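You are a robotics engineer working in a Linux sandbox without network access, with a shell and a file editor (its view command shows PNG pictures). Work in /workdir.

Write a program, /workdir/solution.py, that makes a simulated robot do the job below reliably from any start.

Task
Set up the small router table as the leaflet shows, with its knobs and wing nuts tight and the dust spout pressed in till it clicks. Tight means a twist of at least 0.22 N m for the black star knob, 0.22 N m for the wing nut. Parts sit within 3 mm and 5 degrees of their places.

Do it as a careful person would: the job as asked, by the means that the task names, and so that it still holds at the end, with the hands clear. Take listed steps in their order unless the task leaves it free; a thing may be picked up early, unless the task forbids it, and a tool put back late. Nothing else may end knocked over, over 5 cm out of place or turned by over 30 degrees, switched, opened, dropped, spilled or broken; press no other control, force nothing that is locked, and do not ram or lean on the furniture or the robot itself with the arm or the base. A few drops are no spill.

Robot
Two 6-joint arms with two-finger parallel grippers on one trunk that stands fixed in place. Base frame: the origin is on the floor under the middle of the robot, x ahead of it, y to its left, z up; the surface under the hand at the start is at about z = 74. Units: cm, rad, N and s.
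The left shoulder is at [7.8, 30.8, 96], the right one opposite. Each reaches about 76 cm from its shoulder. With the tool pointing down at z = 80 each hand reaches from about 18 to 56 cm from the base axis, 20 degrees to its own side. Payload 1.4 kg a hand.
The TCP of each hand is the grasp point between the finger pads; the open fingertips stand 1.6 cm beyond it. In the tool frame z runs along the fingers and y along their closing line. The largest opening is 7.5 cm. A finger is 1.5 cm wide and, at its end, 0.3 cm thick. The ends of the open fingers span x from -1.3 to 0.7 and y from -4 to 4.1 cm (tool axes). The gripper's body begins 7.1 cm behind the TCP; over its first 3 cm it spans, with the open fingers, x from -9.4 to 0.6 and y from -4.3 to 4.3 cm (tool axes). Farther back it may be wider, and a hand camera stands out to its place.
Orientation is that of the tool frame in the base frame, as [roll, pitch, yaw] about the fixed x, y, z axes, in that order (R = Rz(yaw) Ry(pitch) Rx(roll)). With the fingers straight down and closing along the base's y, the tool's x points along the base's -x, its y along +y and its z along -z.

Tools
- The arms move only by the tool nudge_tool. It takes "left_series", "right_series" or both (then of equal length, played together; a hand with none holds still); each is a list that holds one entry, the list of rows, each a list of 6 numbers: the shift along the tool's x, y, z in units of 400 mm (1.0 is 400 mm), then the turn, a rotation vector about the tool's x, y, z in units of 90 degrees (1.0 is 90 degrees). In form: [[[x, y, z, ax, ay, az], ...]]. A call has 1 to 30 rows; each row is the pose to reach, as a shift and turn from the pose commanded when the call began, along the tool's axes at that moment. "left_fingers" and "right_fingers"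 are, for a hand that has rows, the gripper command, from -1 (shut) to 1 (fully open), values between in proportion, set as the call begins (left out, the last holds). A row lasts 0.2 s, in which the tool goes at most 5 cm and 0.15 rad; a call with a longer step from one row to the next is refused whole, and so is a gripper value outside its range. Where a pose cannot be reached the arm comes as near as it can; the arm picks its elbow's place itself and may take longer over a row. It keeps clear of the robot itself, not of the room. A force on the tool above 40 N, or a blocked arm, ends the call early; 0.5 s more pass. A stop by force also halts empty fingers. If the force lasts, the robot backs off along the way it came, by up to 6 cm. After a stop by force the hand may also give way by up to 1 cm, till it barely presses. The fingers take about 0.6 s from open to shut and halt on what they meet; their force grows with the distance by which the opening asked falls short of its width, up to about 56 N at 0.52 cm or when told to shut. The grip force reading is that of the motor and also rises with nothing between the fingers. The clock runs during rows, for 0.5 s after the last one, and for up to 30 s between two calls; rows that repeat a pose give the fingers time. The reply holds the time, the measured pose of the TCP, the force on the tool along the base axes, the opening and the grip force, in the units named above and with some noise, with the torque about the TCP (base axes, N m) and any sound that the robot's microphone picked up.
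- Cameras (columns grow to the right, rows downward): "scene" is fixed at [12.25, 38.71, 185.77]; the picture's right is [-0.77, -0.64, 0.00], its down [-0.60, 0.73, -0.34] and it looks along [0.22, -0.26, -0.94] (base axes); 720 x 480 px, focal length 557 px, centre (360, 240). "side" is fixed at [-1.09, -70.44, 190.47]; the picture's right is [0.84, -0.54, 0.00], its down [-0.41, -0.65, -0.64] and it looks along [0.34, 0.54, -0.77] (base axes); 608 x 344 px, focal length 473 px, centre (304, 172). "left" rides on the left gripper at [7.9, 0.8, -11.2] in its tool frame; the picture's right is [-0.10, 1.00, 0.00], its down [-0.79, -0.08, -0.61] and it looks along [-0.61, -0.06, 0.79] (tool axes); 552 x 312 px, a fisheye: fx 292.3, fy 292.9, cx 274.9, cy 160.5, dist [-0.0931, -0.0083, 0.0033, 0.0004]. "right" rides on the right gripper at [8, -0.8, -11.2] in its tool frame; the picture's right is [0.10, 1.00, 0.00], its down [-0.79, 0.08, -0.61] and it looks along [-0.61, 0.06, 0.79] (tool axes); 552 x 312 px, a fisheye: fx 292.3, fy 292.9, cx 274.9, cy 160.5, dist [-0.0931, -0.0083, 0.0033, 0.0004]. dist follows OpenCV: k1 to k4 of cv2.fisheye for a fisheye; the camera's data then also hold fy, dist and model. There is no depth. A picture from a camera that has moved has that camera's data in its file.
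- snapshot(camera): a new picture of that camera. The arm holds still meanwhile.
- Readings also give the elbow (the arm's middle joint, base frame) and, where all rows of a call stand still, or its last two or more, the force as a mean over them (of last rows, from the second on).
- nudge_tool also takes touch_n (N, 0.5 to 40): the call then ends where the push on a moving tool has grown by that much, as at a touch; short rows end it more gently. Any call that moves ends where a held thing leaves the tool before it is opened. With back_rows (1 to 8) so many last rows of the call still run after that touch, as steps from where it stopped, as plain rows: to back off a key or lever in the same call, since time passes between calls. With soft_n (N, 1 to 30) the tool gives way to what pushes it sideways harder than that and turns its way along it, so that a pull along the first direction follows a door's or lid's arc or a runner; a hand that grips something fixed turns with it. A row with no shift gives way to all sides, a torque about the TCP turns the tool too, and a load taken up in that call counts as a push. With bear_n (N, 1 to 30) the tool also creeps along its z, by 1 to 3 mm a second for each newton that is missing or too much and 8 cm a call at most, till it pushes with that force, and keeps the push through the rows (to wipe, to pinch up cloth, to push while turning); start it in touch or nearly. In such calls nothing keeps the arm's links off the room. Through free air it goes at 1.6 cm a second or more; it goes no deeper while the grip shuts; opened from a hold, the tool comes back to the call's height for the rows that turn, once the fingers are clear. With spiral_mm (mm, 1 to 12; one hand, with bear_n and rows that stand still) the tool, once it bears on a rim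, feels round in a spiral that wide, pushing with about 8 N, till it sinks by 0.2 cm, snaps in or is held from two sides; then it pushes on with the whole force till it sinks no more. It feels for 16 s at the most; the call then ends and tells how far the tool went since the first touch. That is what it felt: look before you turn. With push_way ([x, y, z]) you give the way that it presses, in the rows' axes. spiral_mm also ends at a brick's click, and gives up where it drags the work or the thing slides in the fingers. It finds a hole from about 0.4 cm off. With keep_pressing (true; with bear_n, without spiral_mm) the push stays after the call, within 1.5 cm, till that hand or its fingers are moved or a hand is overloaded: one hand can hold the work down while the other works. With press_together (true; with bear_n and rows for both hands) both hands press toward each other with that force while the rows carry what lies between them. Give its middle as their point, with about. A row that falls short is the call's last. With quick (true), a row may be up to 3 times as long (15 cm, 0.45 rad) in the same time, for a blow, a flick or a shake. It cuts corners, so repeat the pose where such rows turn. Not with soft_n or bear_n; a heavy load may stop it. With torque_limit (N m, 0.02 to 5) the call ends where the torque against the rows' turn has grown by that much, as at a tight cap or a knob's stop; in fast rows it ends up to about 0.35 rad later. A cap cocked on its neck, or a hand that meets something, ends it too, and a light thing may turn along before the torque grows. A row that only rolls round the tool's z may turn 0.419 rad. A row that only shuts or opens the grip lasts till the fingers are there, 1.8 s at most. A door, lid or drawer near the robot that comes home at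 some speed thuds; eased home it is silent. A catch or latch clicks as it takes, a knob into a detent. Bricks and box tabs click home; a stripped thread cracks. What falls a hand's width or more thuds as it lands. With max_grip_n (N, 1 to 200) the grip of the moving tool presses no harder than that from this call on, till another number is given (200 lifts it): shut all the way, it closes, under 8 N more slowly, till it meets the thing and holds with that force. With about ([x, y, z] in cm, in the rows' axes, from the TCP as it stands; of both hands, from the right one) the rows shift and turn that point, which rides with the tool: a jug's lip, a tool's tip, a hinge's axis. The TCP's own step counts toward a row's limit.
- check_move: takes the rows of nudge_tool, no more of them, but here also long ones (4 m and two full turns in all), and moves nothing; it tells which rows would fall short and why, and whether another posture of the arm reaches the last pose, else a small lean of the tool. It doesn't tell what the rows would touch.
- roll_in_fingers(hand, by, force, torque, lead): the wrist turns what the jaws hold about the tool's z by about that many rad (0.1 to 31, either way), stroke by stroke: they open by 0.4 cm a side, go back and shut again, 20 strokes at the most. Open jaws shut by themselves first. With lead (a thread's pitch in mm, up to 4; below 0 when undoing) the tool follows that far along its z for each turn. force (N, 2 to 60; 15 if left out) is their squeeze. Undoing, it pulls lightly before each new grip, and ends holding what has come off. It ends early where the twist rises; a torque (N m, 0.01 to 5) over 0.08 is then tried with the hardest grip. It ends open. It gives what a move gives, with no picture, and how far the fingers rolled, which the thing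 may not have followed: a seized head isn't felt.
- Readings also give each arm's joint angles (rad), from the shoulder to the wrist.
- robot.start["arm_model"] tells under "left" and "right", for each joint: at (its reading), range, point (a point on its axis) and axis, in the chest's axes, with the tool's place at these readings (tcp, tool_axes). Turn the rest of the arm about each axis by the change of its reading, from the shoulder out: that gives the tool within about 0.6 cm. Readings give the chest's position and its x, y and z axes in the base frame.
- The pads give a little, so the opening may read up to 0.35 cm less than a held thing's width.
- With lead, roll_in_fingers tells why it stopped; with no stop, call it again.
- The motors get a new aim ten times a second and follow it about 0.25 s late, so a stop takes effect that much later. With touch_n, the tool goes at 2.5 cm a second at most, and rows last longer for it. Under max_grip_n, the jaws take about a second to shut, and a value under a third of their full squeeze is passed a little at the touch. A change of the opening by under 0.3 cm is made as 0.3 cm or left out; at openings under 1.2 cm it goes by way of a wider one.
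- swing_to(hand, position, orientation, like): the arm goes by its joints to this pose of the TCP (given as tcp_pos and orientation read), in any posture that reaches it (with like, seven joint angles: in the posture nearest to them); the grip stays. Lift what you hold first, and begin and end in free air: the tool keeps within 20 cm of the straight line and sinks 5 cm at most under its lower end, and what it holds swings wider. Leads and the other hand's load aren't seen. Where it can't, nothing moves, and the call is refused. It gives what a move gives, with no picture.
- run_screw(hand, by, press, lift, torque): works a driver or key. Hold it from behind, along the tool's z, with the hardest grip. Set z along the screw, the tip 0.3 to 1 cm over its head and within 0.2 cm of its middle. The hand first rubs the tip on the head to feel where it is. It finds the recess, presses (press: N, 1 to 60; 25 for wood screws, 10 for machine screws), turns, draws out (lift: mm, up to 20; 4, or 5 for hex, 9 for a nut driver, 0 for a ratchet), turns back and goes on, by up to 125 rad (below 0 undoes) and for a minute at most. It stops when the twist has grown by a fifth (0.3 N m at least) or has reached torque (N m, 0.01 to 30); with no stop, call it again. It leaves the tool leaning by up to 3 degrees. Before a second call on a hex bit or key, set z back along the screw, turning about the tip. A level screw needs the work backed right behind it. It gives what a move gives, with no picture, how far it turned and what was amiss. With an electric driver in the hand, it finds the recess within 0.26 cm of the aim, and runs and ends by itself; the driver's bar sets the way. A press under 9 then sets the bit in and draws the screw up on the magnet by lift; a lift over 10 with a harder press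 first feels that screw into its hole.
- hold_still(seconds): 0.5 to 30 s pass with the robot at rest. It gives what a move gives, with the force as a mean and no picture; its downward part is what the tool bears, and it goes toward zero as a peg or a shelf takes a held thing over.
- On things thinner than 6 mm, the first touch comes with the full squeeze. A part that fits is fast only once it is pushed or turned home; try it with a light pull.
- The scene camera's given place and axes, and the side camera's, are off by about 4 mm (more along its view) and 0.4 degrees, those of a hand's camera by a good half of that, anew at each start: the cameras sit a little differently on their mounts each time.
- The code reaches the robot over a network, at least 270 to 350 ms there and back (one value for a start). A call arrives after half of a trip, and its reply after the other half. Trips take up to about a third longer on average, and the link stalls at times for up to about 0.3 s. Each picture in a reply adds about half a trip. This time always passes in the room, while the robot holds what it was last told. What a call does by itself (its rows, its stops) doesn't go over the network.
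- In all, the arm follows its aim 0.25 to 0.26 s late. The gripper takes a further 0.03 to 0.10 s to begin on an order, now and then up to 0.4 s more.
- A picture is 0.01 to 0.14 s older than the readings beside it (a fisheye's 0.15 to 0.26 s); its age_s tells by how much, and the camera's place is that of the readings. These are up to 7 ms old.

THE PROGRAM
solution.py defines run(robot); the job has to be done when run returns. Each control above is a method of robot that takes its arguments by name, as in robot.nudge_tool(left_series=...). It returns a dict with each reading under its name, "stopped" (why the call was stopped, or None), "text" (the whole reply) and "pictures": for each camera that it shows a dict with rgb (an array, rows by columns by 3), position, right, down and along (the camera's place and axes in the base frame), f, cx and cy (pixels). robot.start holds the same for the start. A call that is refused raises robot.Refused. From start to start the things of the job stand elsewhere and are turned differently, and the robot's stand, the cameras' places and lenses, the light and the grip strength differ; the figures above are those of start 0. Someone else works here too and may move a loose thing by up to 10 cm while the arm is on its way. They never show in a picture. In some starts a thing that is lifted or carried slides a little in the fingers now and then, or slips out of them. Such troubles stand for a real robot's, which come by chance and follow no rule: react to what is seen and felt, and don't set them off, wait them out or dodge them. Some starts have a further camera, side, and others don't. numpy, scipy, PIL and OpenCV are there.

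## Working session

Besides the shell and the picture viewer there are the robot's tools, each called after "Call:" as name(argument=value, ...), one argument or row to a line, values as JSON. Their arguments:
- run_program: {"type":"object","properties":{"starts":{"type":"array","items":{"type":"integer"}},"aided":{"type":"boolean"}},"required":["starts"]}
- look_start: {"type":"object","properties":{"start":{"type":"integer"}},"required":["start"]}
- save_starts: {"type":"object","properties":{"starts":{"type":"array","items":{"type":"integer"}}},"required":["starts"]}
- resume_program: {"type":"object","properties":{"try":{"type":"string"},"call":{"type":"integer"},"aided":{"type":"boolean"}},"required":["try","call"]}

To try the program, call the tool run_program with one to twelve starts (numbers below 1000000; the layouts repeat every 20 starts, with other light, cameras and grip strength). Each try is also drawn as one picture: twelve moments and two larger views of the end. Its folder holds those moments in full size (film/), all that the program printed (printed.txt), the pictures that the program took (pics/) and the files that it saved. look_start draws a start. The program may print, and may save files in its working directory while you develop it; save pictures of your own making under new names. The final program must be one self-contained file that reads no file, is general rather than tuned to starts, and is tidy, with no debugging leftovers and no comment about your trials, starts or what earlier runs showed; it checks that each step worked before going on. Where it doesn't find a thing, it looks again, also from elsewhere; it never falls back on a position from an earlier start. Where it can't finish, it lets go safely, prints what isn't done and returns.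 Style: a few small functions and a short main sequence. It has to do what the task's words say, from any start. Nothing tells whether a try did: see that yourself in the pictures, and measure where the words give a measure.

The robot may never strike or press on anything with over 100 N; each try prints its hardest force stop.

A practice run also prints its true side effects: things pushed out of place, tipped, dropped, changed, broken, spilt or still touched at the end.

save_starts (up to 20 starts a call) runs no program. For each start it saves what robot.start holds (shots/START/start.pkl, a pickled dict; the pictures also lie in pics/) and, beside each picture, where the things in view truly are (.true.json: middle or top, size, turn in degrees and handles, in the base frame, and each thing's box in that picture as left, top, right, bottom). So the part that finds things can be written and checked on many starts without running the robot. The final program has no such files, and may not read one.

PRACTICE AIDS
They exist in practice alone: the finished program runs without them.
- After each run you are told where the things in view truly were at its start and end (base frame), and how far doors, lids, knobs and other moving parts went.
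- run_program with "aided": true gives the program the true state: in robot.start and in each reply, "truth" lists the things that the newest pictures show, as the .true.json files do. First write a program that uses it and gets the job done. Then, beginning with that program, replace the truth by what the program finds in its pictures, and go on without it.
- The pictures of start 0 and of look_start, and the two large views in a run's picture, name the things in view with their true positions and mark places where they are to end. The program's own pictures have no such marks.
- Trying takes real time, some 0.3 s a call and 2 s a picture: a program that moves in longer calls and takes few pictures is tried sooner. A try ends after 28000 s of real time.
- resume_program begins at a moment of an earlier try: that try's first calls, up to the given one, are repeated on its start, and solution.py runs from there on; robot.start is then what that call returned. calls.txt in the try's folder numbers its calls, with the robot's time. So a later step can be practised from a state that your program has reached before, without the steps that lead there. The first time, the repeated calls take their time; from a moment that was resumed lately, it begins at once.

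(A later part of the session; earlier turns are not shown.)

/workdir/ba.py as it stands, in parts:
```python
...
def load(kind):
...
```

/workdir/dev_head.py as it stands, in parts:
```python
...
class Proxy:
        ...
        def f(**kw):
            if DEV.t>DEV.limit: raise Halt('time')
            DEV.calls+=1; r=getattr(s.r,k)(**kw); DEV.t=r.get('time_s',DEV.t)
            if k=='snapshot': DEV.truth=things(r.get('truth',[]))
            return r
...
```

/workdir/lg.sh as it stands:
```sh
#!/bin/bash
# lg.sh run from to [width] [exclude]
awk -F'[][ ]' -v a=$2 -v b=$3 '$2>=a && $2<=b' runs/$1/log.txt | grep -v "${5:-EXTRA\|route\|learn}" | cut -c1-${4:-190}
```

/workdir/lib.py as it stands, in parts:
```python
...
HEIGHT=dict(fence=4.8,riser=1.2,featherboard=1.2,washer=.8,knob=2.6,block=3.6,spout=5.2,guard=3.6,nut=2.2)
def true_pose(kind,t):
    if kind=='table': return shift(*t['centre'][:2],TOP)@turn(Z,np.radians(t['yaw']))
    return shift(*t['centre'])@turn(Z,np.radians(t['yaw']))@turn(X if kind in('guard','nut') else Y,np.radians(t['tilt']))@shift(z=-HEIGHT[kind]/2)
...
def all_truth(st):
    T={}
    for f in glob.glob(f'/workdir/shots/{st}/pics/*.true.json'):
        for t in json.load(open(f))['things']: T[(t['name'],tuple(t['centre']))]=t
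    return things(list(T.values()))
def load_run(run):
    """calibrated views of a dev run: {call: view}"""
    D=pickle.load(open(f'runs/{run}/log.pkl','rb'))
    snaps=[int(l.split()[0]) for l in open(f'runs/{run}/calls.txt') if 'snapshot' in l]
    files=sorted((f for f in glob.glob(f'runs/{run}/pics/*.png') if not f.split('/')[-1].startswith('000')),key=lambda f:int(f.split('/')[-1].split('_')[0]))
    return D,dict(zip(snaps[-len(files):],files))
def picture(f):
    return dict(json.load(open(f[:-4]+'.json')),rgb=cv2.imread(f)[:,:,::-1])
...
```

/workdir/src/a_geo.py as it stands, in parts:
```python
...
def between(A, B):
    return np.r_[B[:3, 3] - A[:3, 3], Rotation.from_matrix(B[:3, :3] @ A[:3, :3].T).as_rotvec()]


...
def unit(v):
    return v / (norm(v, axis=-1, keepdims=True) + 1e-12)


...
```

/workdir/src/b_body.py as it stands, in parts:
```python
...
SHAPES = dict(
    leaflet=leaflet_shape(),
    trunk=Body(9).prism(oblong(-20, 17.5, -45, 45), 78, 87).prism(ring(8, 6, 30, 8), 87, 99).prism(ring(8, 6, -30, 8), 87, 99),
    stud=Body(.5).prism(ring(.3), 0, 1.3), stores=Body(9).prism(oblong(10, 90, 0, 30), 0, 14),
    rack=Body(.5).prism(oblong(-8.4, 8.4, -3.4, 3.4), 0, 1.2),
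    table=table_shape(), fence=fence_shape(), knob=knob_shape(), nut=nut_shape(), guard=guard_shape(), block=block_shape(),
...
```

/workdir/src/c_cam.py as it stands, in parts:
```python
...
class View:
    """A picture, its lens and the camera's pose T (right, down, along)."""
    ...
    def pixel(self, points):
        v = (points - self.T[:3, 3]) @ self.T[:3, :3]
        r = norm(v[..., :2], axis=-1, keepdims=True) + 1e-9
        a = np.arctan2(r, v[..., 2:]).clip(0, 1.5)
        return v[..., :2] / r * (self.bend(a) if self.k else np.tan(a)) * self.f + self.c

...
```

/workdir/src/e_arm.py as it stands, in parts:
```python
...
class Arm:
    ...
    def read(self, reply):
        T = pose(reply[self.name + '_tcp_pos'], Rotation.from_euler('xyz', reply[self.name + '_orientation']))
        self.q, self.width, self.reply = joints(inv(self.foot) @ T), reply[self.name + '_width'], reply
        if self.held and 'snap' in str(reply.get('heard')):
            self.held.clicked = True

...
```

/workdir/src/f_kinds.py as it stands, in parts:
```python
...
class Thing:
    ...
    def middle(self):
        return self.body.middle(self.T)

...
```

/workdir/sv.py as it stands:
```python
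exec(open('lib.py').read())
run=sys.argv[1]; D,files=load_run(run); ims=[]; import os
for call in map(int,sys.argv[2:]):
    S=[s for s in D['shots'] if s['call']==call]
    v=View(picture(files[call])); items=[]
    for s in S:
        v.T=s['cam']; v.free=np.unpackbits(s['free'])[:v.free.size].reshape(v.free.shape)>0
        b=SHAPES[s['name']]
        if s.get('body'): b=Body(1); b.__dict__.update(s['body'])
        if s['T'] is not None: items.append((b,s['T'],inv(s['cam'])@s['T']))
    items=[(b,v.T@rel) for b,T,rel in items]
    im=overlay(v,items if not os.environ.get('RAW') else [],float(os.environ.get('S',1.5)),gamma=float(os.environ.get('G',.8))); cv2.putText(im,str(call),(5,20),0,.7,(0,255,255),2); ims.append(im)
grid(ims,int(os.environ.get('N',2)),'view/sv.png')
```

View /workdir/view/sv.png

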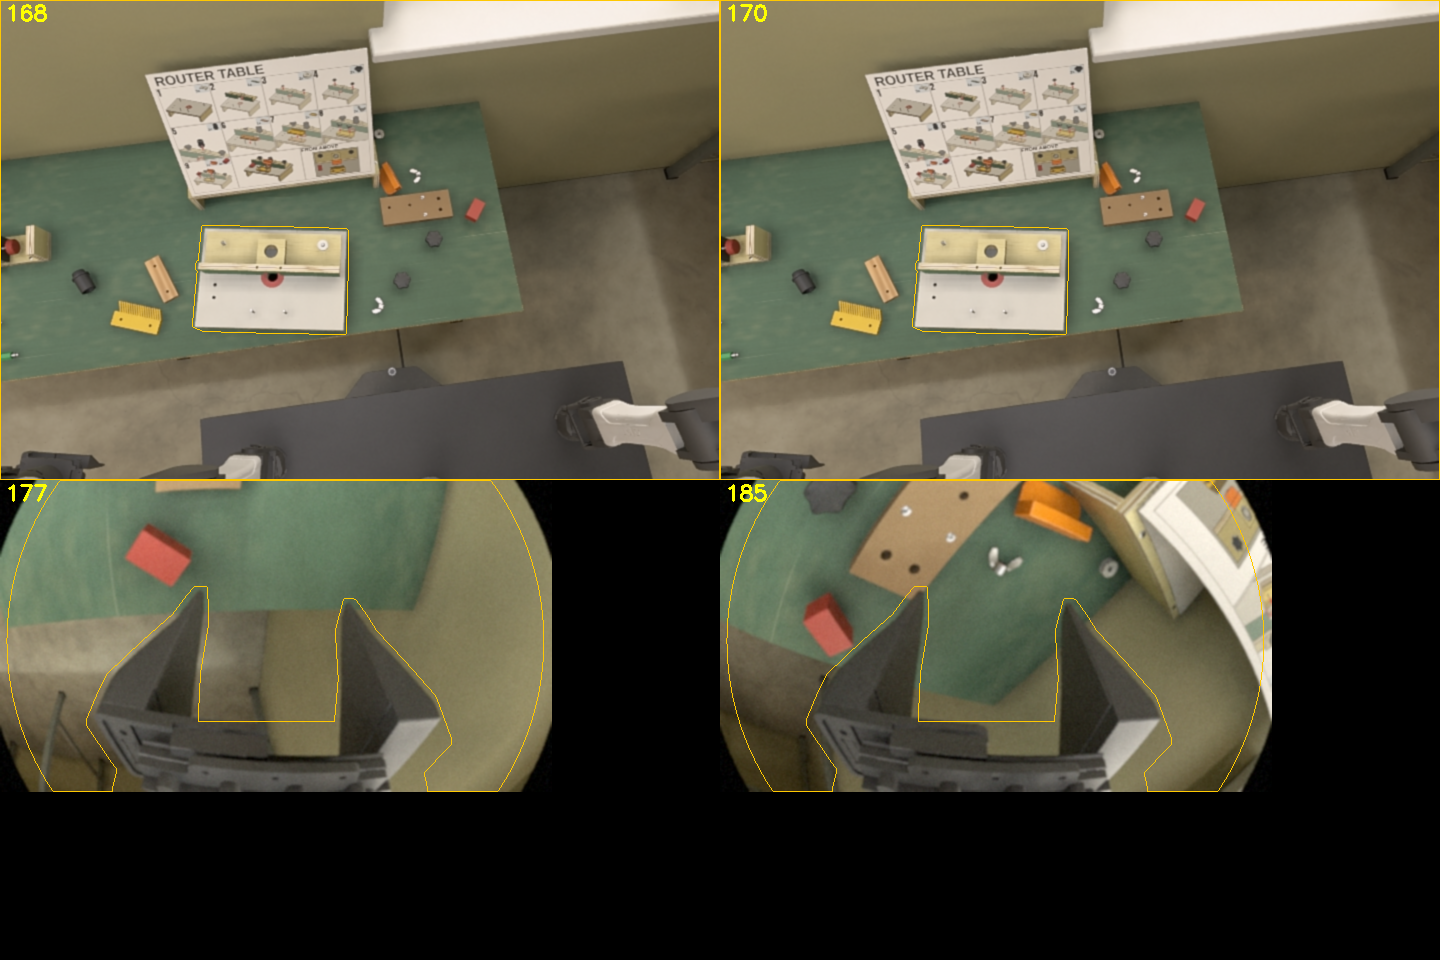

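```bash
cd /workdir; X='EXTRA\|route\|learn\|follow\|noted [^kf]\|table seen\|screw\|NONE'; ./lg.sh 028_start3 176 232 180 "$X"; echo; ./lg.sh 028_start3 518 600 180 "$X\|noted k"
```

```text
[177 449]    noted knob [45.97 -5.89 75.15] 0.63 [0.81 0.69] [ 9.73  5.05 -0.21] tilt 0.1/0 yaw 37.3/-84.0
[177 449] plan knob [45.97 -5.89] 44 cost 1.7 left first 0.1 to goal 0.1 lean 15.0 15.0
[182 474] part knob share 0.52 moved [ 4.92 -2.54  1.41  1.01  2.61 -1.77] truth [15.24  2.27  1.19] tilt 2.9/0 yaw 35.5/-84.0
[184 477] part knob share 0.17 moved [ 0.58 -0.09  0.17 -0.01  0.02  0.48] truth [15.81  2.21  1.3 ] tilt 2.9/0 yaw 36.0/-84.0
[184 477] TROUBLE the knob is not where it was
[193 496]    noted knob [ 47.32 -25.71  75.17] 0.54 [0.61 0.83] [15.2   7.88 -0.02] tilt 0.1/0 yaw 9.2/-122.0
[193 496]    noted knob [46.35 -5.71 75.17] 0.54 [0.63 0.78] [13.46  6.89 -0.03] tilt 0.1/0 yaw 38.5/-84.0
[193 496]    noted featherboard [58.39 54.61 74.61] 0.49 [0.51 0.94] [10.9   6.08  0.09] tilt 0.0/0 yaw -85.2/-85.0
[194 496] examine knob [46.35 -5.71 75.17]
[197 533]    noted knob [45.92 -5.89 75.16] 0.65 [0.81 0.71] [ 9.16  5.09 -0.14] tilt 0.1/0 yaw 36.0/-84.0
[197 533] plan knob [45.92 -5.89] 44 cost 1.9 left first 0.0 to goal 0.4 lean 21.0 21.0
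[202 560] part knob share 0.57 moved [ 4.14 -2.39  2.26 -1.23  4.83  0.36] truth [14.4   2.98  2.07] tilt 5.0/0 yaw 36.4/-84.0
[204 562] part knob share 0.2 moved [13.14  5.97 11.04 -5.14 -1.67  2.07] truth [27.11 10.2  12.95] tilt 7.2/0 yaw 38.0/-84.0
[204 562] TROUBLE the knob is not where it was
[213 582]    noted knob [46.43 -5.01 75.17] 0.57 [0.68 0.78] [14.31  6.93 -0.02] tilt 0.0/0 yaw 11.2/-97.0
[213 582]    noted knob [ 47.25 -25.73  75.17] 0.53 [0.6  0.84] [14.5   7.67 -0.02] tilt 0.2/0 yaw 0.1/-122.0
[213 582]    noted featherboard [58.39 54.61 74.61] 0.49 [0.51 0.94] [10.91  6.12  0.1 ] tilt 0.0/0 yaw -85.1/-85.0
[214 582] examine knob [46.43 -5.01 75.17]
[217 619]    noted knob [46.   -5.21 75.15] 0.62 [0.81 0.67] [10.03  4.92 -0.19] tilt 0.1/0 yaw 25.1/-97.0
[217 619] plan knob [46.   -5.21] 44 cost 2.3 left first 0.4 to goal 0.4 lean 21.0 21.0
[222 645] part knob share 0.5 moved [ 4.86 -0.1   1.16  4.72  0.95 -2.02] truth [15.09  3.74  0.93] tilt 4.9/0 yaw 23.0/-97.0
[224 647] part knob share 0.4 moved [ 2.63 -1.7   0.53 -0.04  0.04 -0.3 ] truth [17.71  2.05  1.44] tilt 4.9/0 yaw 22.7/-97.0
[226 652] grip knob 3.5 F [-2.6, 2.1, 1.5] M [-0.07, 0.09, 0.03] w 3.5 lag [ -7.  33. -13.  -2. -17.  13.]
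[228 654] held knob share 0.49 moved [-0.91  0.03 -0.68 -0.07 -0.45 -0.02] truth [19.08  1.11  1.69] tilt 3.9/1 yaw 22.6/-97.0 w 3.5
[228 654] STATE held
[231 663] table left share 0.85 sd [0.42 0.32 0.5  4.01 3.8  3.25]
[231 663] held knob share 0.59 moved [-0.93  0.34  0.81  0.03 -3.52 -0.02] truth [13.19  6.48  0.13] tilt 3.8/5 yaw 82.4/-38.0 w 3.5

[518 1448] peck riser 1 [ 0.44 -0.49 23.48  4.67  5.18 -2.1 ] F [-0.2, 0.5, 2.1] M [-0.04, 0.07, 0.04] w 3.53 lag [ -4.  14.  19. -27. -20.  15.] TRUE [ 1.05  0.31 23.  ] tilt 1 ya
[519 1451] press 0 [ 0.26 -0.28  0.94 -1.52  2.36  0.77] F [1.1, -1.1, 5.1] M [0.26, 0.11, 0.0] w 3.53 lag [  7.  23.  17. -30.  20.   0.]
[523 1456] table left share 0.77 sd [0.2  0.49 0.4  3.55 3.69 3.07]
[523 1456] check riser 0.91 [ 0.36 -0.53 -0.13  0.41 -0.02 -0.42] TRUE [ 0.05 -0.69  0.  ] tilt 0 yaw 0.0
[524 1456] DONE riser TRUE [ 0.05 -0.69  0.  ] tilt 0 yaw 0.0
[524 1456] STATE 7
[524 1456] examine featherboard [58.39 54.61 74.61]
[526 1462]    noted featherboard [58.42 54.99 74.64] 0.78 [0.87 0.85] [11.25  9.91  0.4 ] tilt 0.5/0 yaw -84.3/-85.0
[526 1462] drag featherboard left [-6.47 -2.68  0.  ] cost 0.2 roll lean side [0.   0.45 0.  ] [ 0.44  1.23  0.76  0.8  -0.01 -0.  ]
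[528 1474] part featherboard share 0.07 moved [-0.36  0.69 -0.12  0.02 -0.01 -0.39] truth [47.88 96.6   0.28] tilt 0.5/0 yaw -84.7/-82.0
[530 1478] pressed [-2.39 -0.64  4.22 -4.27  5.38  0.89] F [-0.5, -0.5, 2.0] M [-0.01, 0.09, 0.07] w 0.0 lag [  6.  26.  18. -25.  21.  14.]
[532 1484] examine featherboard [51.96 52.31 74.64]
[534 1489]    noted featherboard [55.32 46.33 74.67] 0.8 [0.85 0.91] [17.17  9.34  0.71] tilt 1.3/0 yaw -82.1/-82.0
[534 1489] plan featherboard [55.32 46.33] 154 cost 2.1 left first 0.3 to goal 0.3 lean 10.0 10.0
[536 1498] part featherboard share 0.84 moved [-0.41 -1.3   1.11  0.1   0.01 -0.09] truth [16.77  8.03  1.82] tilt 1.2/0 yaw -82.2/-82.0
[538 1500] part featherboard share 0.88 moved [-2.42  0.42 -0.25 -0.04  0.09  0.36] truth [14.33  8.44  1.49] tilt 1.1/0 yaw -81.8/-82.0
[540 1504] grip featherboard 0.0 F [-3.2, -2.0, 7.1] M [-0.54, -0.08, -0.08] w 0.0 lag [ 12.  56.  17. -70. -59.  -2.]
[542 1508] TROUBLE the fingers missed the featherboard
[548 1519]    noted featherboard [54.66 45.93 74.61] 0.33 [0.37 0.84] [10.63  5.3   0.09] tilt 0.0/0 yaw -81.8/-82.0
[549 1519] examine featherboard [54.66 45.93 74.61]
[551 1551]    noted featherboard [55.34 46.26 74.79] 0.81 [0.87 0.9 ] [17.42  8.64  1.92] tilt 0.9/0 yaw -82.1/-82.0
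[551 1551] plan featherboard [55.34 46.26] 163 cost 3.5 left first 1.7 to goal 0.3 lean 11.0 10.0
[553 1559] part featherboard share 0.87 moved [-6.28  0.24 -7.64  0.02 -0.9   0.2 ] truth [11.04  8.87 -5.72] tilt 1.8/0 yaw -81.9/-82.0
[555 1561] part featherboard share 0.23 moved [-1.89 -1.04  0.11 -0.01 -0.05 -0.17] truth [ 9.23  7.9  -5.38] tilt 1.9/0 yaw -82.1/-82.0
[555 1561] TROUBLE the featherboard is not where it was
[564 1580]    noted featherboard [54.67 45.91 74.61] 0.33 [0.37 0.86] [10.68  5.09  0.07] tilt 0.0/0 yaw -82.7/-82.0
[565 1580] examine featherboard [54.67 45.91 74.61]
[567 1609]    noted featherboard [55.54 46.32 74.84] 0.78 [0.88 0.84] [19.42  9.19  2.4 ] tilt 1.0/0 yaw -82.2/-82.0
[567 1609] plan featherboard [55.54 46.32] 153 cost 4.2 left first 2.3 to goal 0.3 lean 10.0 10.0
[569 1617] part featherboard share 0.73 moved [ 2.43  2.67  1.61  0.06 -0.02  0.21] truth [21.84 11.85  4.01] tilt 1.0/0 yaw -82.0/-82.0
[571 1620] part featherboard share 0.74 moved [-0.28 -0.76 -1.39 -0.14  0.14  0.11] truth [21.52 11.09  2.46] tilt 0.9/0 yaw -81.9/-82.0
[573 1624] grip featherboard 0.0 F [-3.2, -0.3, 7.1] M [-0.59, -0.21, -0.16] w 0.0 lag [  6.  36.  53. -91. -67. -21.]
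[575 1628] TROUBLE the fingers missed the featherboard
[582 1641] STOP {'stopped': 'stopped in row 17 (left hand): the arm was blocked; the commanded pose is now the measured one', 'stopped in row 17 (left hand)': 'the arm was blocked;
[583 1642] TROUBLE the left arm was stopped
[583 1642] HALT troubles
[583 1642] END real 2258 cpu 236
```

```bash
cd /workdir; X='EXTRA\|route\|learn\|follow\|noted [^s]\|table seen\|screw\|NONE'; ./lg.sh 028_start5 378 440 190 "$X"; echo; ./lg.sh 028_start11 352 400 250 "$X"; echo; ./lg.sh 028_start8 92 210 250 'EXTRA\|route\|learn\|follow\|noted\|table seen\|screw\|NONE'
```

```text
[379 1139] part spout share 0.63 moved [-1.69  0.45  0.14 -0.12 -0.02 -0.3 ] truth [8.46 1.21 1.13] tilt 94.0/94 yaw 99.5/-80.0
[381 1143] pressed [ 0.65 -1.39  0.35  0.92  0.68 -2.58] F [-5.6, -3.1, 3.4] M [-0.03, 0.03, -0.03] w 0.0 lag [  2.  63. -13.  17. -29.  -6.]
[383 1150] examine spout [60.77 57.23 76.  ]
[386 1161]    noted spout [65.85 59.36 75.96] 0.65 [0.77 0.77] [ 8.49 -1.45  0.55] tilt 94.1/94 yaw 102.3/-162.0
[386 1161] plan spout [65.85 59.36] 240 cost 8.7 left first 2.8 to [40.39 -0.01] 0.1 lean 40.0 28.0
[389 1180] part spout share 0.59 moved [-1.45  1.6   0.51 -0.08 -0.04  0.49] truth [7.26 0.19 1.1 ] tilt 94.1/94 yaw 102.4/-162.0
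[391 1182] part spout share 0.57 moved [ 0.62 -0.05 -0.41  0.13  0.05 -0.22] truth [7.74 0.06 0.5 ] tilt 94.2/94 yaw 102.6/-162.0
[393 1187] grip spout 0.0 F [0.0, 0.2, 1.0] M [0.03, -0.01, 0.03] w 0.0 lag [  5.  63. -48.  54.  12.  11.]
[395 1191] TROUBLE the fingers missed the spout
[403 1206]    noted spout [80.11 60.56 75.92] 0.69 [0.8 0.8] [ 8.07 -0.36  0.16] tilt 94.5/94 yaw 79.6/-54.0
[404 1206] examine spout [80.11 60.56 75.92]
[407 1259]    noted spout [80.61 60.4  75.99] 0.63 [0.77 0.75] [13.12 -1.95  0.86] tilt 94.3/94 yaw 77.7/-54.0
[407 1259] TROUBLE the spout is out of reach
[414 1302]    noted spout [80.06 60.48 75.9 ] 0.68 [0.78 0.81] [ 7.63 -1.2   0.02] tilt 94.8/94 yaw 79.9/-54.0
[415 1302] examine spout [80.06 60.48 75.9 ]
[418 1341]    noted spout [80.83 60.44 76.12] 0.61 [0.79 0.66] [15.29 -1.62  2.2 ] tilt 94.2/94 yaw 72.6/-54.0
[418 1341] TROUBLE the spout is out of reach
[425 1386]    noted spout [80.1  60.58 75.92] 0.68 [0.8  0.79] [ 7.99 -0.15  0.21] tilt 94.4/94 yaw 79.3/-54.0
[426 1386] examine spout [80.1  60.58 75.92]
[429 1424]    noted spout [80.42 60.46 76.02] 0.56 [0.79 0.58] [11.23 -1.36  1.21] tilt 94.2/94 yaw 75.3/-54.0
[429 1424] TROUBLE the spout is out of reach
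[436 1464]    noted spout [80.08 60.62 75.93] 0.65 [0.79 0.76] [7.78 0.24 0.28] tilt 94.3/94 yaw 78.5/-54.0
[437 1464] examine spout [80.08 60.62 75.93]
[440 1500]    noted spout [80.85 60.54 75.92] 0.57 [0.74 0.67] [15.52 -0.61  0.18] tilt 94.5/94 yaw 77.6/-54.0
[440 1500] TROUBLE the spout is out of reach
[440 1500] HALT troubles
[440 1500] END real 2379 cpu 394

[355 1023] DONE knob TRUE [1.44 0.11 0.  ] tilt 0 yaw 70.5
[355 1023] STATE 5
[355 1023] examine spout [73.05 64.02 75.92]
[358 1033]    noted spout [73.51 64.81 75.96] 0.59 [0.82 0.6 ] [11.11 -1.92  0.62] tilt 94.3/94 yaw 128.6/-51.0
[358 1033] drag spout left [-6.47 -2.68  0.  ] cost 2.1 roll lean side [-0.3   1.17  0.  ] [ 0.53  1.55  0.44 -0.07  0.07 -0.32]
[360 1062] part spout share 0.78 moved [10.74  2.12 10.94 -0.39 -0.27 -1.45] truth [17.34 -3.21 11.77] tilt 93.8/94 yaw 127.6/23.0
[362 1070] pressed [-23.74 -13.04 -32.   -59.42 106.21   2.4 ] F [-12.0, -6.6, 4.2] M [-0.26, 0.52, -0.06] w 0.0 lag [  -7.   71. -193.   86.   20.    4.]
[364 1077] STOP {'stopped': 'stopped in row 12 (left hand): the arm was blocked; the commanded pose is now the measured one', 'stops so far': '2, the hardest at 40 N', 'stopped in row 12 (left hand)': 'the arm was blocked; the commanded pose is now t
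[365 1078] TROUBLE the left arm was stopped
[372 1091]    noted spout [73.4  64.3  75.91] 0.62 [0.79 0.7 ] [ 5.98 -9.98  0.15] tilt 94.5/94 yaw 129.0/23.0
[373 1091] examine spout [73.4  64.3  75.91]
[376 1130]    noted spout [73.93 64.65 75.98] 0.54 [0.81 0.52] [11.33 -6.47  0.8 ] tilt 95.0/94 yaw 129.5/23.0
[376 1130] drag spout left [-6.47 -2.68  0.  ] cost 2.7 roll lean side [ 0.6   1.26 -0.5 ] [ 0.59  1.61  0.39 -0.12  0.6   0.77]
[379 1165] part spout share 0.39 moved [ 1.5   1.12  1.96 -0.3  -0.28  0.56] truth [13.04 -5.2   2.94] tilt 94.6/94 yaw 129.7/23.0
[381 1170] pressed [ -3.99  -6.83  -9.8  -15.1   33.22 -12.91] F [-10.8, -7.6, 10.3] M [0.32, 1.08, 0.29] w 0.0 lag [  -4.  116. -128.  113.    8.  -16.]
[383 1176] examine spout [67.58 62.09 76.11]
[386 1187]    noted spout [73.8  64.98 75.99] 0.57 [0.81 0.59] [10.01 -3.23  0.86] tilt 94.2/94 yaw 127.9/23.0
[386 1187] drag spout left [-6.47 -2.68  0.  ] cost 2.7 roll lean side [ 0.6   1.26 -0.5 ] [ 0.59  1.61  0.39 -0.11  0.6   0.78]
[389 1221] part spout share 0.31 moved [ 0.81 -0.71  1.36 -0.26 -0.19  0.75] truth [11.1  -3.74  2.37] tilt 93.8/94 yaw 128.8/23.0
[391 1225] pressed [-3.11 -0.87 -9.95  0.84 25.23  5.96] F [-5.4, -3.9, 9.4] M [0.41, 1.29, 0.22] w 0.0 lag [ -6.  65. -34.  81.   5. -35.]
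[393 1231] examine spout [67.41 62.24 76.09]
[396 1242] TROUBLE the spout is lost from sight

[92 286] examine washer [71.25 -8.24 74.4 ]
[95 299] drag washer right [-4.95 -4.95  0.  ] cost 0.7 roll lean side [1.2  0.72 0.  ] [0.29 1.34 0.7  0.19 0.02 1.2 ]
[98 317] part washer share 0 moved [0. 0. 0. 0. 0. 0.] truth [26.24  8.68  0.5 ] tilt 2.8/0 yaw 10.4/-54.0
[100 320] pressed [-0.82 -0.76 -2.84  1.51  3.85 -1.32] F [-7.0, -3.0, 4.3] M [0.02, 0.01, 0.06] w 0.0 lag [  7.  55. -12.  36.  27.   3.]
[102 327] STOP {'stopped': 'stopped in row 8 (right hand): the arm was blocked; the commanded pose is now the measured one', 'stopped in row 8 (right hand)': 'the arm was blocked; the commanded pose is now the measured one'} F [0.0, 0.9, 0.6] M [-0.0
[103 328] TROUBLE the right arm was stopped
[113 346] examine washer [71.1  -8.51 74.4 ]
[116 391] drag washer right [-4.95 -4.95  0.  ] cost 0.7 roll lean side [1.2  0.72 0.  ] [0.28 1.3  0.79 0.15 0.02 1.2 ]
[119 409] part washer share 0.86 moved [-2.44 -1.82 -2.53 -0.07 -2.05 -0.13] truth [21.39  5.63 -2.32] tilt 2.3/0 yaw 10.1/-53.0
[121 413] pressed [  1.68  -0.21   3.47   1.81 -11.77  -4.05] F [7.4, 1.3, 0.9] M [0.08, -0.04, 0.02] w 0.0 lag [  6. -10.  18.  88.  21. -25.]
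[123 419] examine washer [ 68.12 -12.67  74.23]
[126 430] plan washer [ 68.53 -11.96] 16 cost 4.1 right first 0.2 to [ 36. -11.] 0.1 lean 31.0 31.0
[128 439] part washer share 0.85 moved [ 2.68 -2.53  0.29  0.18 -0.2   0.06] truth [10.97 -3.12  0.4 ] tilt 0.4/0 yaw 0.0/-60.0
[130 441] part washer share 0.74 moved [ 3.7   1.24  0.91  1.05 -0.17  0.01] truth [14.59 -1.99  1.17] tilt 1.4/0 yaw 0.0/-60.0
[132 445] grip washer 0.0 F [-12.5, -3.6, 4.0] M [-0.04, 0.07, 0.03] w 0.0 lag [ -5.  42. -51.  34. -21.  14.]
[134 449] TROUBLE the fingers missed the washer
[144 466] examine washer [ 69.13 -11.44  74.4 ]
[147 511] plan washer [ 69.95 -11.3 ] 16 cost 5.2 right first 1.3 to [ 36. -11.] 0.2 lean 36.0 36.0
[150 524] part washer share 0.73 moved [-1.99  1.29 -0.44  0.01 -0.22  0.11] truth [ 7.48  1.28 -0.42] tilt 0.2/0 yaw 10.3/-56.0
[152 526] part washer share 0.8 moved [ 4.37 -1.36  0.52  1.27  0.87  0.13] truth [11.97 -0.14  0.18] tilt 1.5/0 yaw 10.4/-56.0
[154 531] STOP {'stopped': 'stopped in row 2 (right hand): the force on the tool passed its limit at 40 N (the readings are from after the stop); the commanded pose is now the measured one', 'stops so far': '2, the hardest at 40 N', 'stopped in row 2
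[156 533] grip washer 0.0 F [5.8, 1.1, 3.2] M [-0.06, 0.09, 0.02] w 0.0 lag [-1. -8. 35.  6. -3. -3.]
[158 537] TROUBLE the fingers missed the washer
[168 554] examine washer [ 69.63 -11.9   74.4 ]
[171 600] plan washer [ 69.98 -11.86] 16 cost 5.5 right first 1.7 to [ 36. -11.] 0.1 lean 31.0 31.0
[173 610] part washer share 0.2 moved [-11.56   5.85  -3.08  -1.05  -2.88   0.02] truth [-5.94  4.33 -3.1 ] tilt 3.2/0 yaw 0.1/-53.0
[173 610] TROUBLE the washer is not where it was
[183 628] examine washer [ 69.63 -11.9   74.4 ]
[186 674] plan washer [ 69.98 -11.86] 16 cost 6.2 right first 2.1 to [ 36. -11.] 0.3 lean 41.0 41.0
[188 684] part washer share 0.8 moved [18.7  -1.34  9.57  0.53 -1.84  0.21] truth [24.34 -2.97  9.56] tilt 2.0/0 yaw 0.2/-53.0
[189 687] STOP {'stopped': 'stopped in row 5 (right hand): the force on the tool passed its limit at 40 N (the readings are from after the stop); the commanded pose is now the measured one', 'stops so far': '3, the hardest at 40 N', 'stopped in row 5
[190 688] TROUBLE the right arm was stopped
[200 706] examine washer [ 69.63 -11.9   74.4 ]
[203 753] plan washer [ 69.93 -11.91] 16 cost 6.5 right first 2.6 to [ 36. -11.] 0.2 lean 36.0 36.0
[206 766] part washer share 0.86 moved [ 5.96  2.96 -0.47 -1.24  1.3   0.37] truth [11.39  0.99 -0.43] tilt 1.6/0 yaw 0.3/-53.0
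[207 769] STOP {'stopped': 'stopped in row 6 (right hand): the force on the tool passed its limit at 40 N (the readings are from after the stop); the commanded pose is now the measured one', 'stops so far': '4, the hardest at 40 N', 'stopped in row 6
[208 770] TROUBLE the right arm was stopped
[208 770] HALT troubles
[208 770] END real 1215 cpu 264
```

```bash
cd /workdir; S=1.2 python3 sv.py 028_start3 182 184 202 204 538 555; grep learn runs/028_start3/log.txt | awk -F'[][ ]' '$2<230' | cut -c1-120
```

```text
[10 56] learn left 2.0 [-23.09   1.27  -3.68  19.48  96.94  -0.29]
[12 62] learn left 2.1 [ 0.12  4.96 -1.11  9.03  2.75 -0.4 ]
[14 68] learn left 0.7 [ 1.67 -0.63  0.38  6.47 -2.25  0.15]
[16 72] learn left 0.7 [ 0.53  0.88 -0.19 -1.77  0.04  3.16]
[18 78] learn left 0.5 [ 0.13 -0.06 -0.09 -1.7  -5.1   1.9 ]
[20 82] learn left 0.8 [-1.02 -1.01  0.17  1.47 -0.95  0.77]
[25 102] learn right 2.0 [-13.41  -6.08  -5.83 -25.5   19.56  73.79]
[27 108] learn right 1.8 [ 2.01 -4.99 -0.57  3.48  1.94  1.71]
[29 112] learn right 1.0 [-1.13 -1.21 -0.97  3.23  1.37  2.54]
[31 117] learn right 1.3 [ 1.2   1.13  0.77 -0.05 -5.04  0.93]
[33 123] learn right 0.1 [0.26 0.58 0.1  0.37 0.02 0.85]
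[35 127] learn right 4.2 [ 2.8  -0.29  1.08  3.04 -1.44 -3.92]
[41 160] learn left 0.0 [ 0.    0.   -0.26  2.51  3.35  0.  ]
[43 162] learn left 0.0 [ 0.    0.   -0.21  2.86  2.97  0.  ]
[50 178] learn left 1.1 [ 1.9  -0.79  0.58 -1.13 -1.03  0.14]
[52 180] learn left 1.6 [ 1.72 -0.16  1.37 -0.47  0.19  0.78]
[70 206] learn left 0.9 [-1.16 -0.32 -0.76 -2.41  2.85 -0.35]
[73 214] learn left 0.3 [-1.14  1.11 -0.34  1.54  1.74 -1.83]
[81 235] learn left 0.7 [ -2.88  -6.41   0.38  -1.78   2.13 -56.8 ]
[90 276] learn left 0.3 [ 0.    0.    2.4   1.33  2.9  -0.  ]
[92 278] learn left 0.4 [0.   0.   2.06 2.49 1.3  0.  ]
[100 295] learn left 3.8 [ 2.27 -2.33 -1.15 -0.22  4.65  4.29]
[102 298] learn left 3.5 [-1.21  1.16 -1.62  2.26  5.19  3.55]
[116 318] learn left 1.6 [ 1.51  1.04 -1.25 -4.46  4.8  -3.31]
[127 361] learn left 0.3 [  0.     0.     1.37 -26.57 -13.08  -0.  ]
[129 363] learn left 0.2 [  0.     0.     0.8  -27.49 -11.08   0.  ]
[137 380] learn left 2.7 [-1.58  0.36  1.46 -2.51  5.9  -6.54]
[139 383] learn left 1.4 [ 0.11  1.46 -0.99  0.99  4.36  3.68]
[157 409] learn left 0.7 [ 1.3  -0.2  -0.53 -0.12  1.86 -0.68]
[159 411] learn left 1.1 [-0.19 -1.05  1.07 -0.91  2.28 -1.95]
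[171 429] learn left 1.1 [ 0.05  1.45 -0.73  1.37  2.79  3.88]
[182 474] learn left 0.5 [ 0.    0.    1.2  19.48 46.63  0.  ]
[202 560] learn left 1.7 [  0.     0.     2.12 -21.12  85.19  -0.  ]
[222 645] learn left 1.3 [ 0.    0.    0.98 84.27 15.02 -0.  ]
[224 647] learn left 1.6 [ 0.    0.    1.49 83.54 15.38  0.  ]
```

View /workdir/view/sv.png

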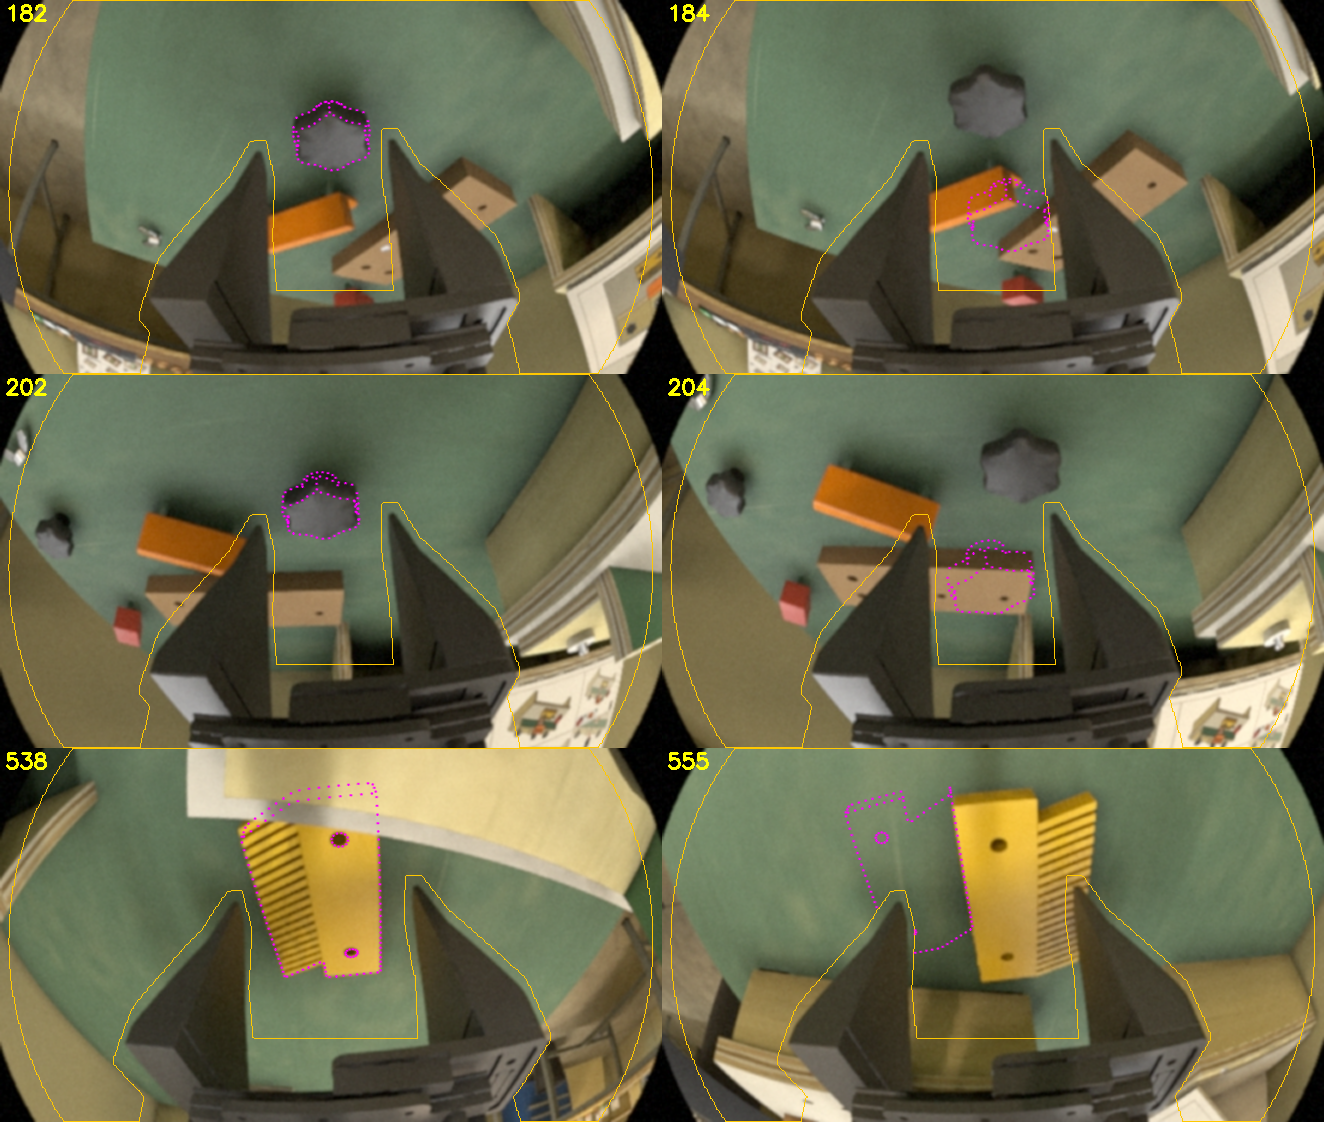

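```bash
cd /workdir; ./lg.sh 028_start3 180 186 330 'XXX'; ./lg.sh 028_start3 552 556 330 'XXX'; python3 - <<'E'
exec(open('lib.py').read())
D,files=load_run('028_start3')
np.set_printoptions(precision=3)
for r in D['rec']:
    if 180<=r['call']<=185 or 552<=r['call']<=556 or 200<=r['call']<=204: print(r['call'],r['h'],r['q'],r['aim'],r['f'],r['m'])
for c in(182,184,553,555): p=picture(files[c]); print(c,{k:v for k,v in p.items() if k in('position','along','age_s')})
E
```

```text
[181 474]    follow left 39 miss [ 0.53  0.38 -1.95 -1.12  1.62  0.53]
[182 474] part knob share 0.52 moved [ 4.92 -2.54  1.41  1.01  2.61 -1.77] truth [15.24  2.27  1.19] tilt 2.9/0 yaw 35.5/-84.0
[182 474] learn left 0.5 [ 0.    0.    1.2  19.48 46.63  0.  ]
[183 477]    follow left 2 miss [-17.11  15.22 -28.    65.23  84.47   2.43]
[184 477] part knob share 0.17 moved [ 0.58 -0.09  0.17 -0.01  0.02  0.48] truth [15.81  2.21  1.3 ] tilt 2.9/0 yaw 36.0/-84.0
[184 477] TROUBLE the knob is not where it was
[552 1559]    follow left 20 miss [-4.03  0.57 -0.93 -8.81 14.9   4.15]
[553 1559] part featherboard share 0.87 moved [-6.28  0.24 -7.64  0.02 -0.9   0.2 ] truth [11.04  8.87 -5.72] tilt 1.8/0 yaw -81.9/-82.0
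[553 1559] learn left 4.4 [  0.     0.    -5.71  -0.22 -32.24   0.  ]
[554 1561]    follow left 3 miss [  27.35   15.35   38.76   54.93 -146.1    14.35]
[555 1561] part featherboard share 0.23 moved [-1.89 -1.04  0.11 -0.01 -0.05 -0.17] truth [ 9.23  7.9  -5.38] tilt 1.9/0 yaw -82.1/-82.0
[555 1561] TROUBLE the featherboard is not where it was
180 left [0.11  0.546 1.099 1.265 0.046 0.114] [0.109 0.572 1.072 1.245 0.063 0.132] [-3.6, -0.2, -2.5] [0.1, 0.1, 0.05]
181 left [-0.724  1.151  0.745  1.072  0.067  0.193] [-0.733  1.181  0.719  1.055  0.088  0.207] [-3.5, 3.3, 0.0] [0.12, 0.03, 0.07]
183 left [-0.713  1.409  0.358  1.36   0.096  0.226] [-0.708  1.463  0.25   1.411  0.113  0.241] [-0.3, 0.8, 0.6] [0.0, -0.02, 0.06]
200 left [ 0.157  0.437  1.116  1.131 -0.148 -0.48 ] [ 0.153  0.459  1.096  1.105 -0.173 -0.501] [-4.4, -0.3, -3.5] [-0.02, 0.11, -0.06]
201 left [-0.783  1.109  0.825  1.068 -0.268 -0.856] [-0.792  1.143  0.797  1.094 -0.287 -0.869] [-3.7, 3.4, 0.5] [-0.04, 0.04, -0.05]
203 left [-0.741  1.372  0.401  1.311 -0.186 -0.835] [-0.734  1.374  0.392  1.313 -0.163 -0.818] [2.4, -3.1, -0.1] [0.05, -0.02, 0.02]
552 left [0.302 1.304 0.459 1.506 0.184 1.738] [0.306 1.332 0.452 1.507 0.203 1.752] [1.0, -0.4, 0.5] [0.03, 0.04, -0.03]
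554 left [0.303 1.118 0.789 1.174 0.176 1.727] [0.287 1.158 0.776 1.245 0.182 1.716] [-1.9, 1.9, 1.9] [-0.33, 0.17, -0.01]
182 {'position': [39.01, 4.48, 89.67], 'along': [0.3809, -0.6442, -0.6632], 'age_s': 0.207}
184 {'position': [39.14, 5.24, 87.54], 'along': [0.2517, -0.5768, -0.7771], 'age_s': 0.185}
553 {'position': [53.92, 56.3, 89.1], 'along': [-0.0163, -0.7652, -0.6435], 'age_s': 0.201}
555 {'position': [54.29, 56.61, 90.04], 'along': [0.0926, -0.7277, -0.6797], 'age_s': 0.206}
```

```bash
cd /workdir; python3 - <<'E'
exec(open('lib.py').read())
D,files=load_run('028_start3')
np.set_printoptions(precision=3)
for c in(182,184,202,204,553,555):
    v=View(picture(files[c])); s=[s for s in D['shots'] if s['call']==c][0]; b=SHAPES[s['name']]; m=b.middle(s['T'])
    T=v.T; v.T=s['cam']; print(c,'pixel',v.pixel(m),'read->used',between(T,s['cam'])*[10,10,10,57,57,57], files[c])
for r in D['rec']:
    if 180<=r['call']<=187: print(r['call'],r['t'],r['q'])
E
sed -n 180,190p runs/028_start3/calls.txt; ls runs/028_start3/pics | sed -n 160,200p | tr '\n' ' '
```

```text
182 pixel [275.087 106.565] read->used [ 4.556 -1.309 -6.039 -2.633 -4.637  0.514] runs/028_start3/pics/216_left.png
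184 pixel [288.135 173.359] read->used [ 5.615 -3.315 -3.833 -3.965 -6.158  0.303] runs/028_start3/pics/218_left.png
202 pixel [266.586 104.087] read->used [ 4.462 -1.758 -4.942 -2.919 -4.176  0.336] runs/028_start3/pics/239_left.png
204 pixel [272.111 164.282] read->used [ 4.995 -2.506 -4.184 -3.18  -5.169  0.248] runs/028_start3/pics/241_left.png
553 pixel [267.976  94.165] read->used [ 3.466  9.972  3.423  1.434 -5.418  0.358] runs/028_start3/pics/607_left.png
555 pixel [211.406 108.404] read->used [ 6.314 12.182 11.788  1.953 -6.954  0.309] runs/028_start3/pics/609_left.png
180 468.5 [0.11  0.546 1.099 1.265 0.046 0.114]
181 474.0 [-0.724  1.151  0.745  1.072  0.067  0.193]
183 476.9 [-0.713  1.409  0.358  1.36   0.096  0.226]
186 480.0 [-0.714  1.422  0.349  1.355  0.095  0.225]
187 482.1 [-0.707  1.321  0.349  1.441  0.093  0.236]
180 468.5 s nudge_tool
181 474.0 s nudge_tool
182 474.4 s snapshot
183 476.9 s nudge_tool
184 477.2 s snapshot
185 478.6 s swing_to
186 480.0 s nudge_tool
187 482.1 s nudge_tool
188 483.2 s swing_to
189 484.2 s swing_to
190 485.2 s swing_to
362_right.png 366_right.json 366_right.png 368_right.json 368_right.png 374_right.json 374_right.png 380_left.json 380_left.png 382_left.json 382_left.png 386_left.json 386_left.png 389_left.json 389_left.png 391_left.json 391_left.png 395_left.json 395_left.png 470_left.json 470_left.png 472_left.json 472_left.png 474_left.json 474_left.png 476_left.json 476_left.png 480_left.json 480_left.png 483_left.json 483_left.png 494_right.json 494_right.png 500_left.json 500_left.png 502_left.json 502_left.png 506_left.json 506_left.png 510_left.json 510_left.png 
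```

```bash
cd /workdir; cat > t42.py <<'E'
exec(open('lib.py').read())
for st in range(20):
    S=pickle.load(open(f'shots/{st}/start.pkl','rb')); tr=all_truth(st); out=[]
    feet=[np.add(S['chest position'],[*S['arm_model'][h]['point'][0][:2],0]) for h in('left','right')]
    for k,ts in tr.items():
        for t in ts:
            if k in HEIGHT:
                d=[np.array(t['centre'][:2])-f[:2] for f in feet]; a=int(np.argmin(norm(d,axis=1))); r=norm(d[a])
                if r>62:
                    ax=true_pose(k,t)[:2,2 if k in('spout','nut','block') else 0]
                    out.append(f"{k[:5]} {'LR'[a]}{r:.1f}"+(f" ax{np.degrees(np.arccos(np.clip(unit(ax)@unit(d[a]),-1,1))):.0f}" if k not in('washer','knob') else ''))
    print(st,'side' if 'side' in S['pictures'] else '',' | '.join(out))
E
python3 t42.py
```

```text
0 side washe R65.0
1 side spout L67.8 ax49 | nut R62.6 ax2
2 side 
3 side 
4 side spout L65.4 ax152
5 side spout L67.4 ax106 | nut R68.6 ax123
6 side feath L66.0 ax105 | spout L67.7 ax46
7 side spout L64.4 ax151
8 side feath L72.4 ax116 | washe R64.6 | washe R68.7
9 side spout L66.5 ax169
10 side feath L74.4 ax164 | spout L73.3 ax1 | nut R65.7 ax48
11 side feath L63.9 ax104 | spout L75.1 ax79
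12 side spout L62.1 ax67 | nut L69.0 ax49
13 side fence L65.3 ax62
14 side guard R68.3 ax169 | spout L72.2 ax34 | nut R67.1 ax150
15 side feath L64.3 ax64 | spout L63.5 ax52
16 side nut R67.6 ax31
17 side block R66.8 ax90 | feath L67.9 ax130
18 side 
19 side fence L64.7 ax153 | guard R65.9 ax173 | washe R70.7 | nut R63.6 ax83
```

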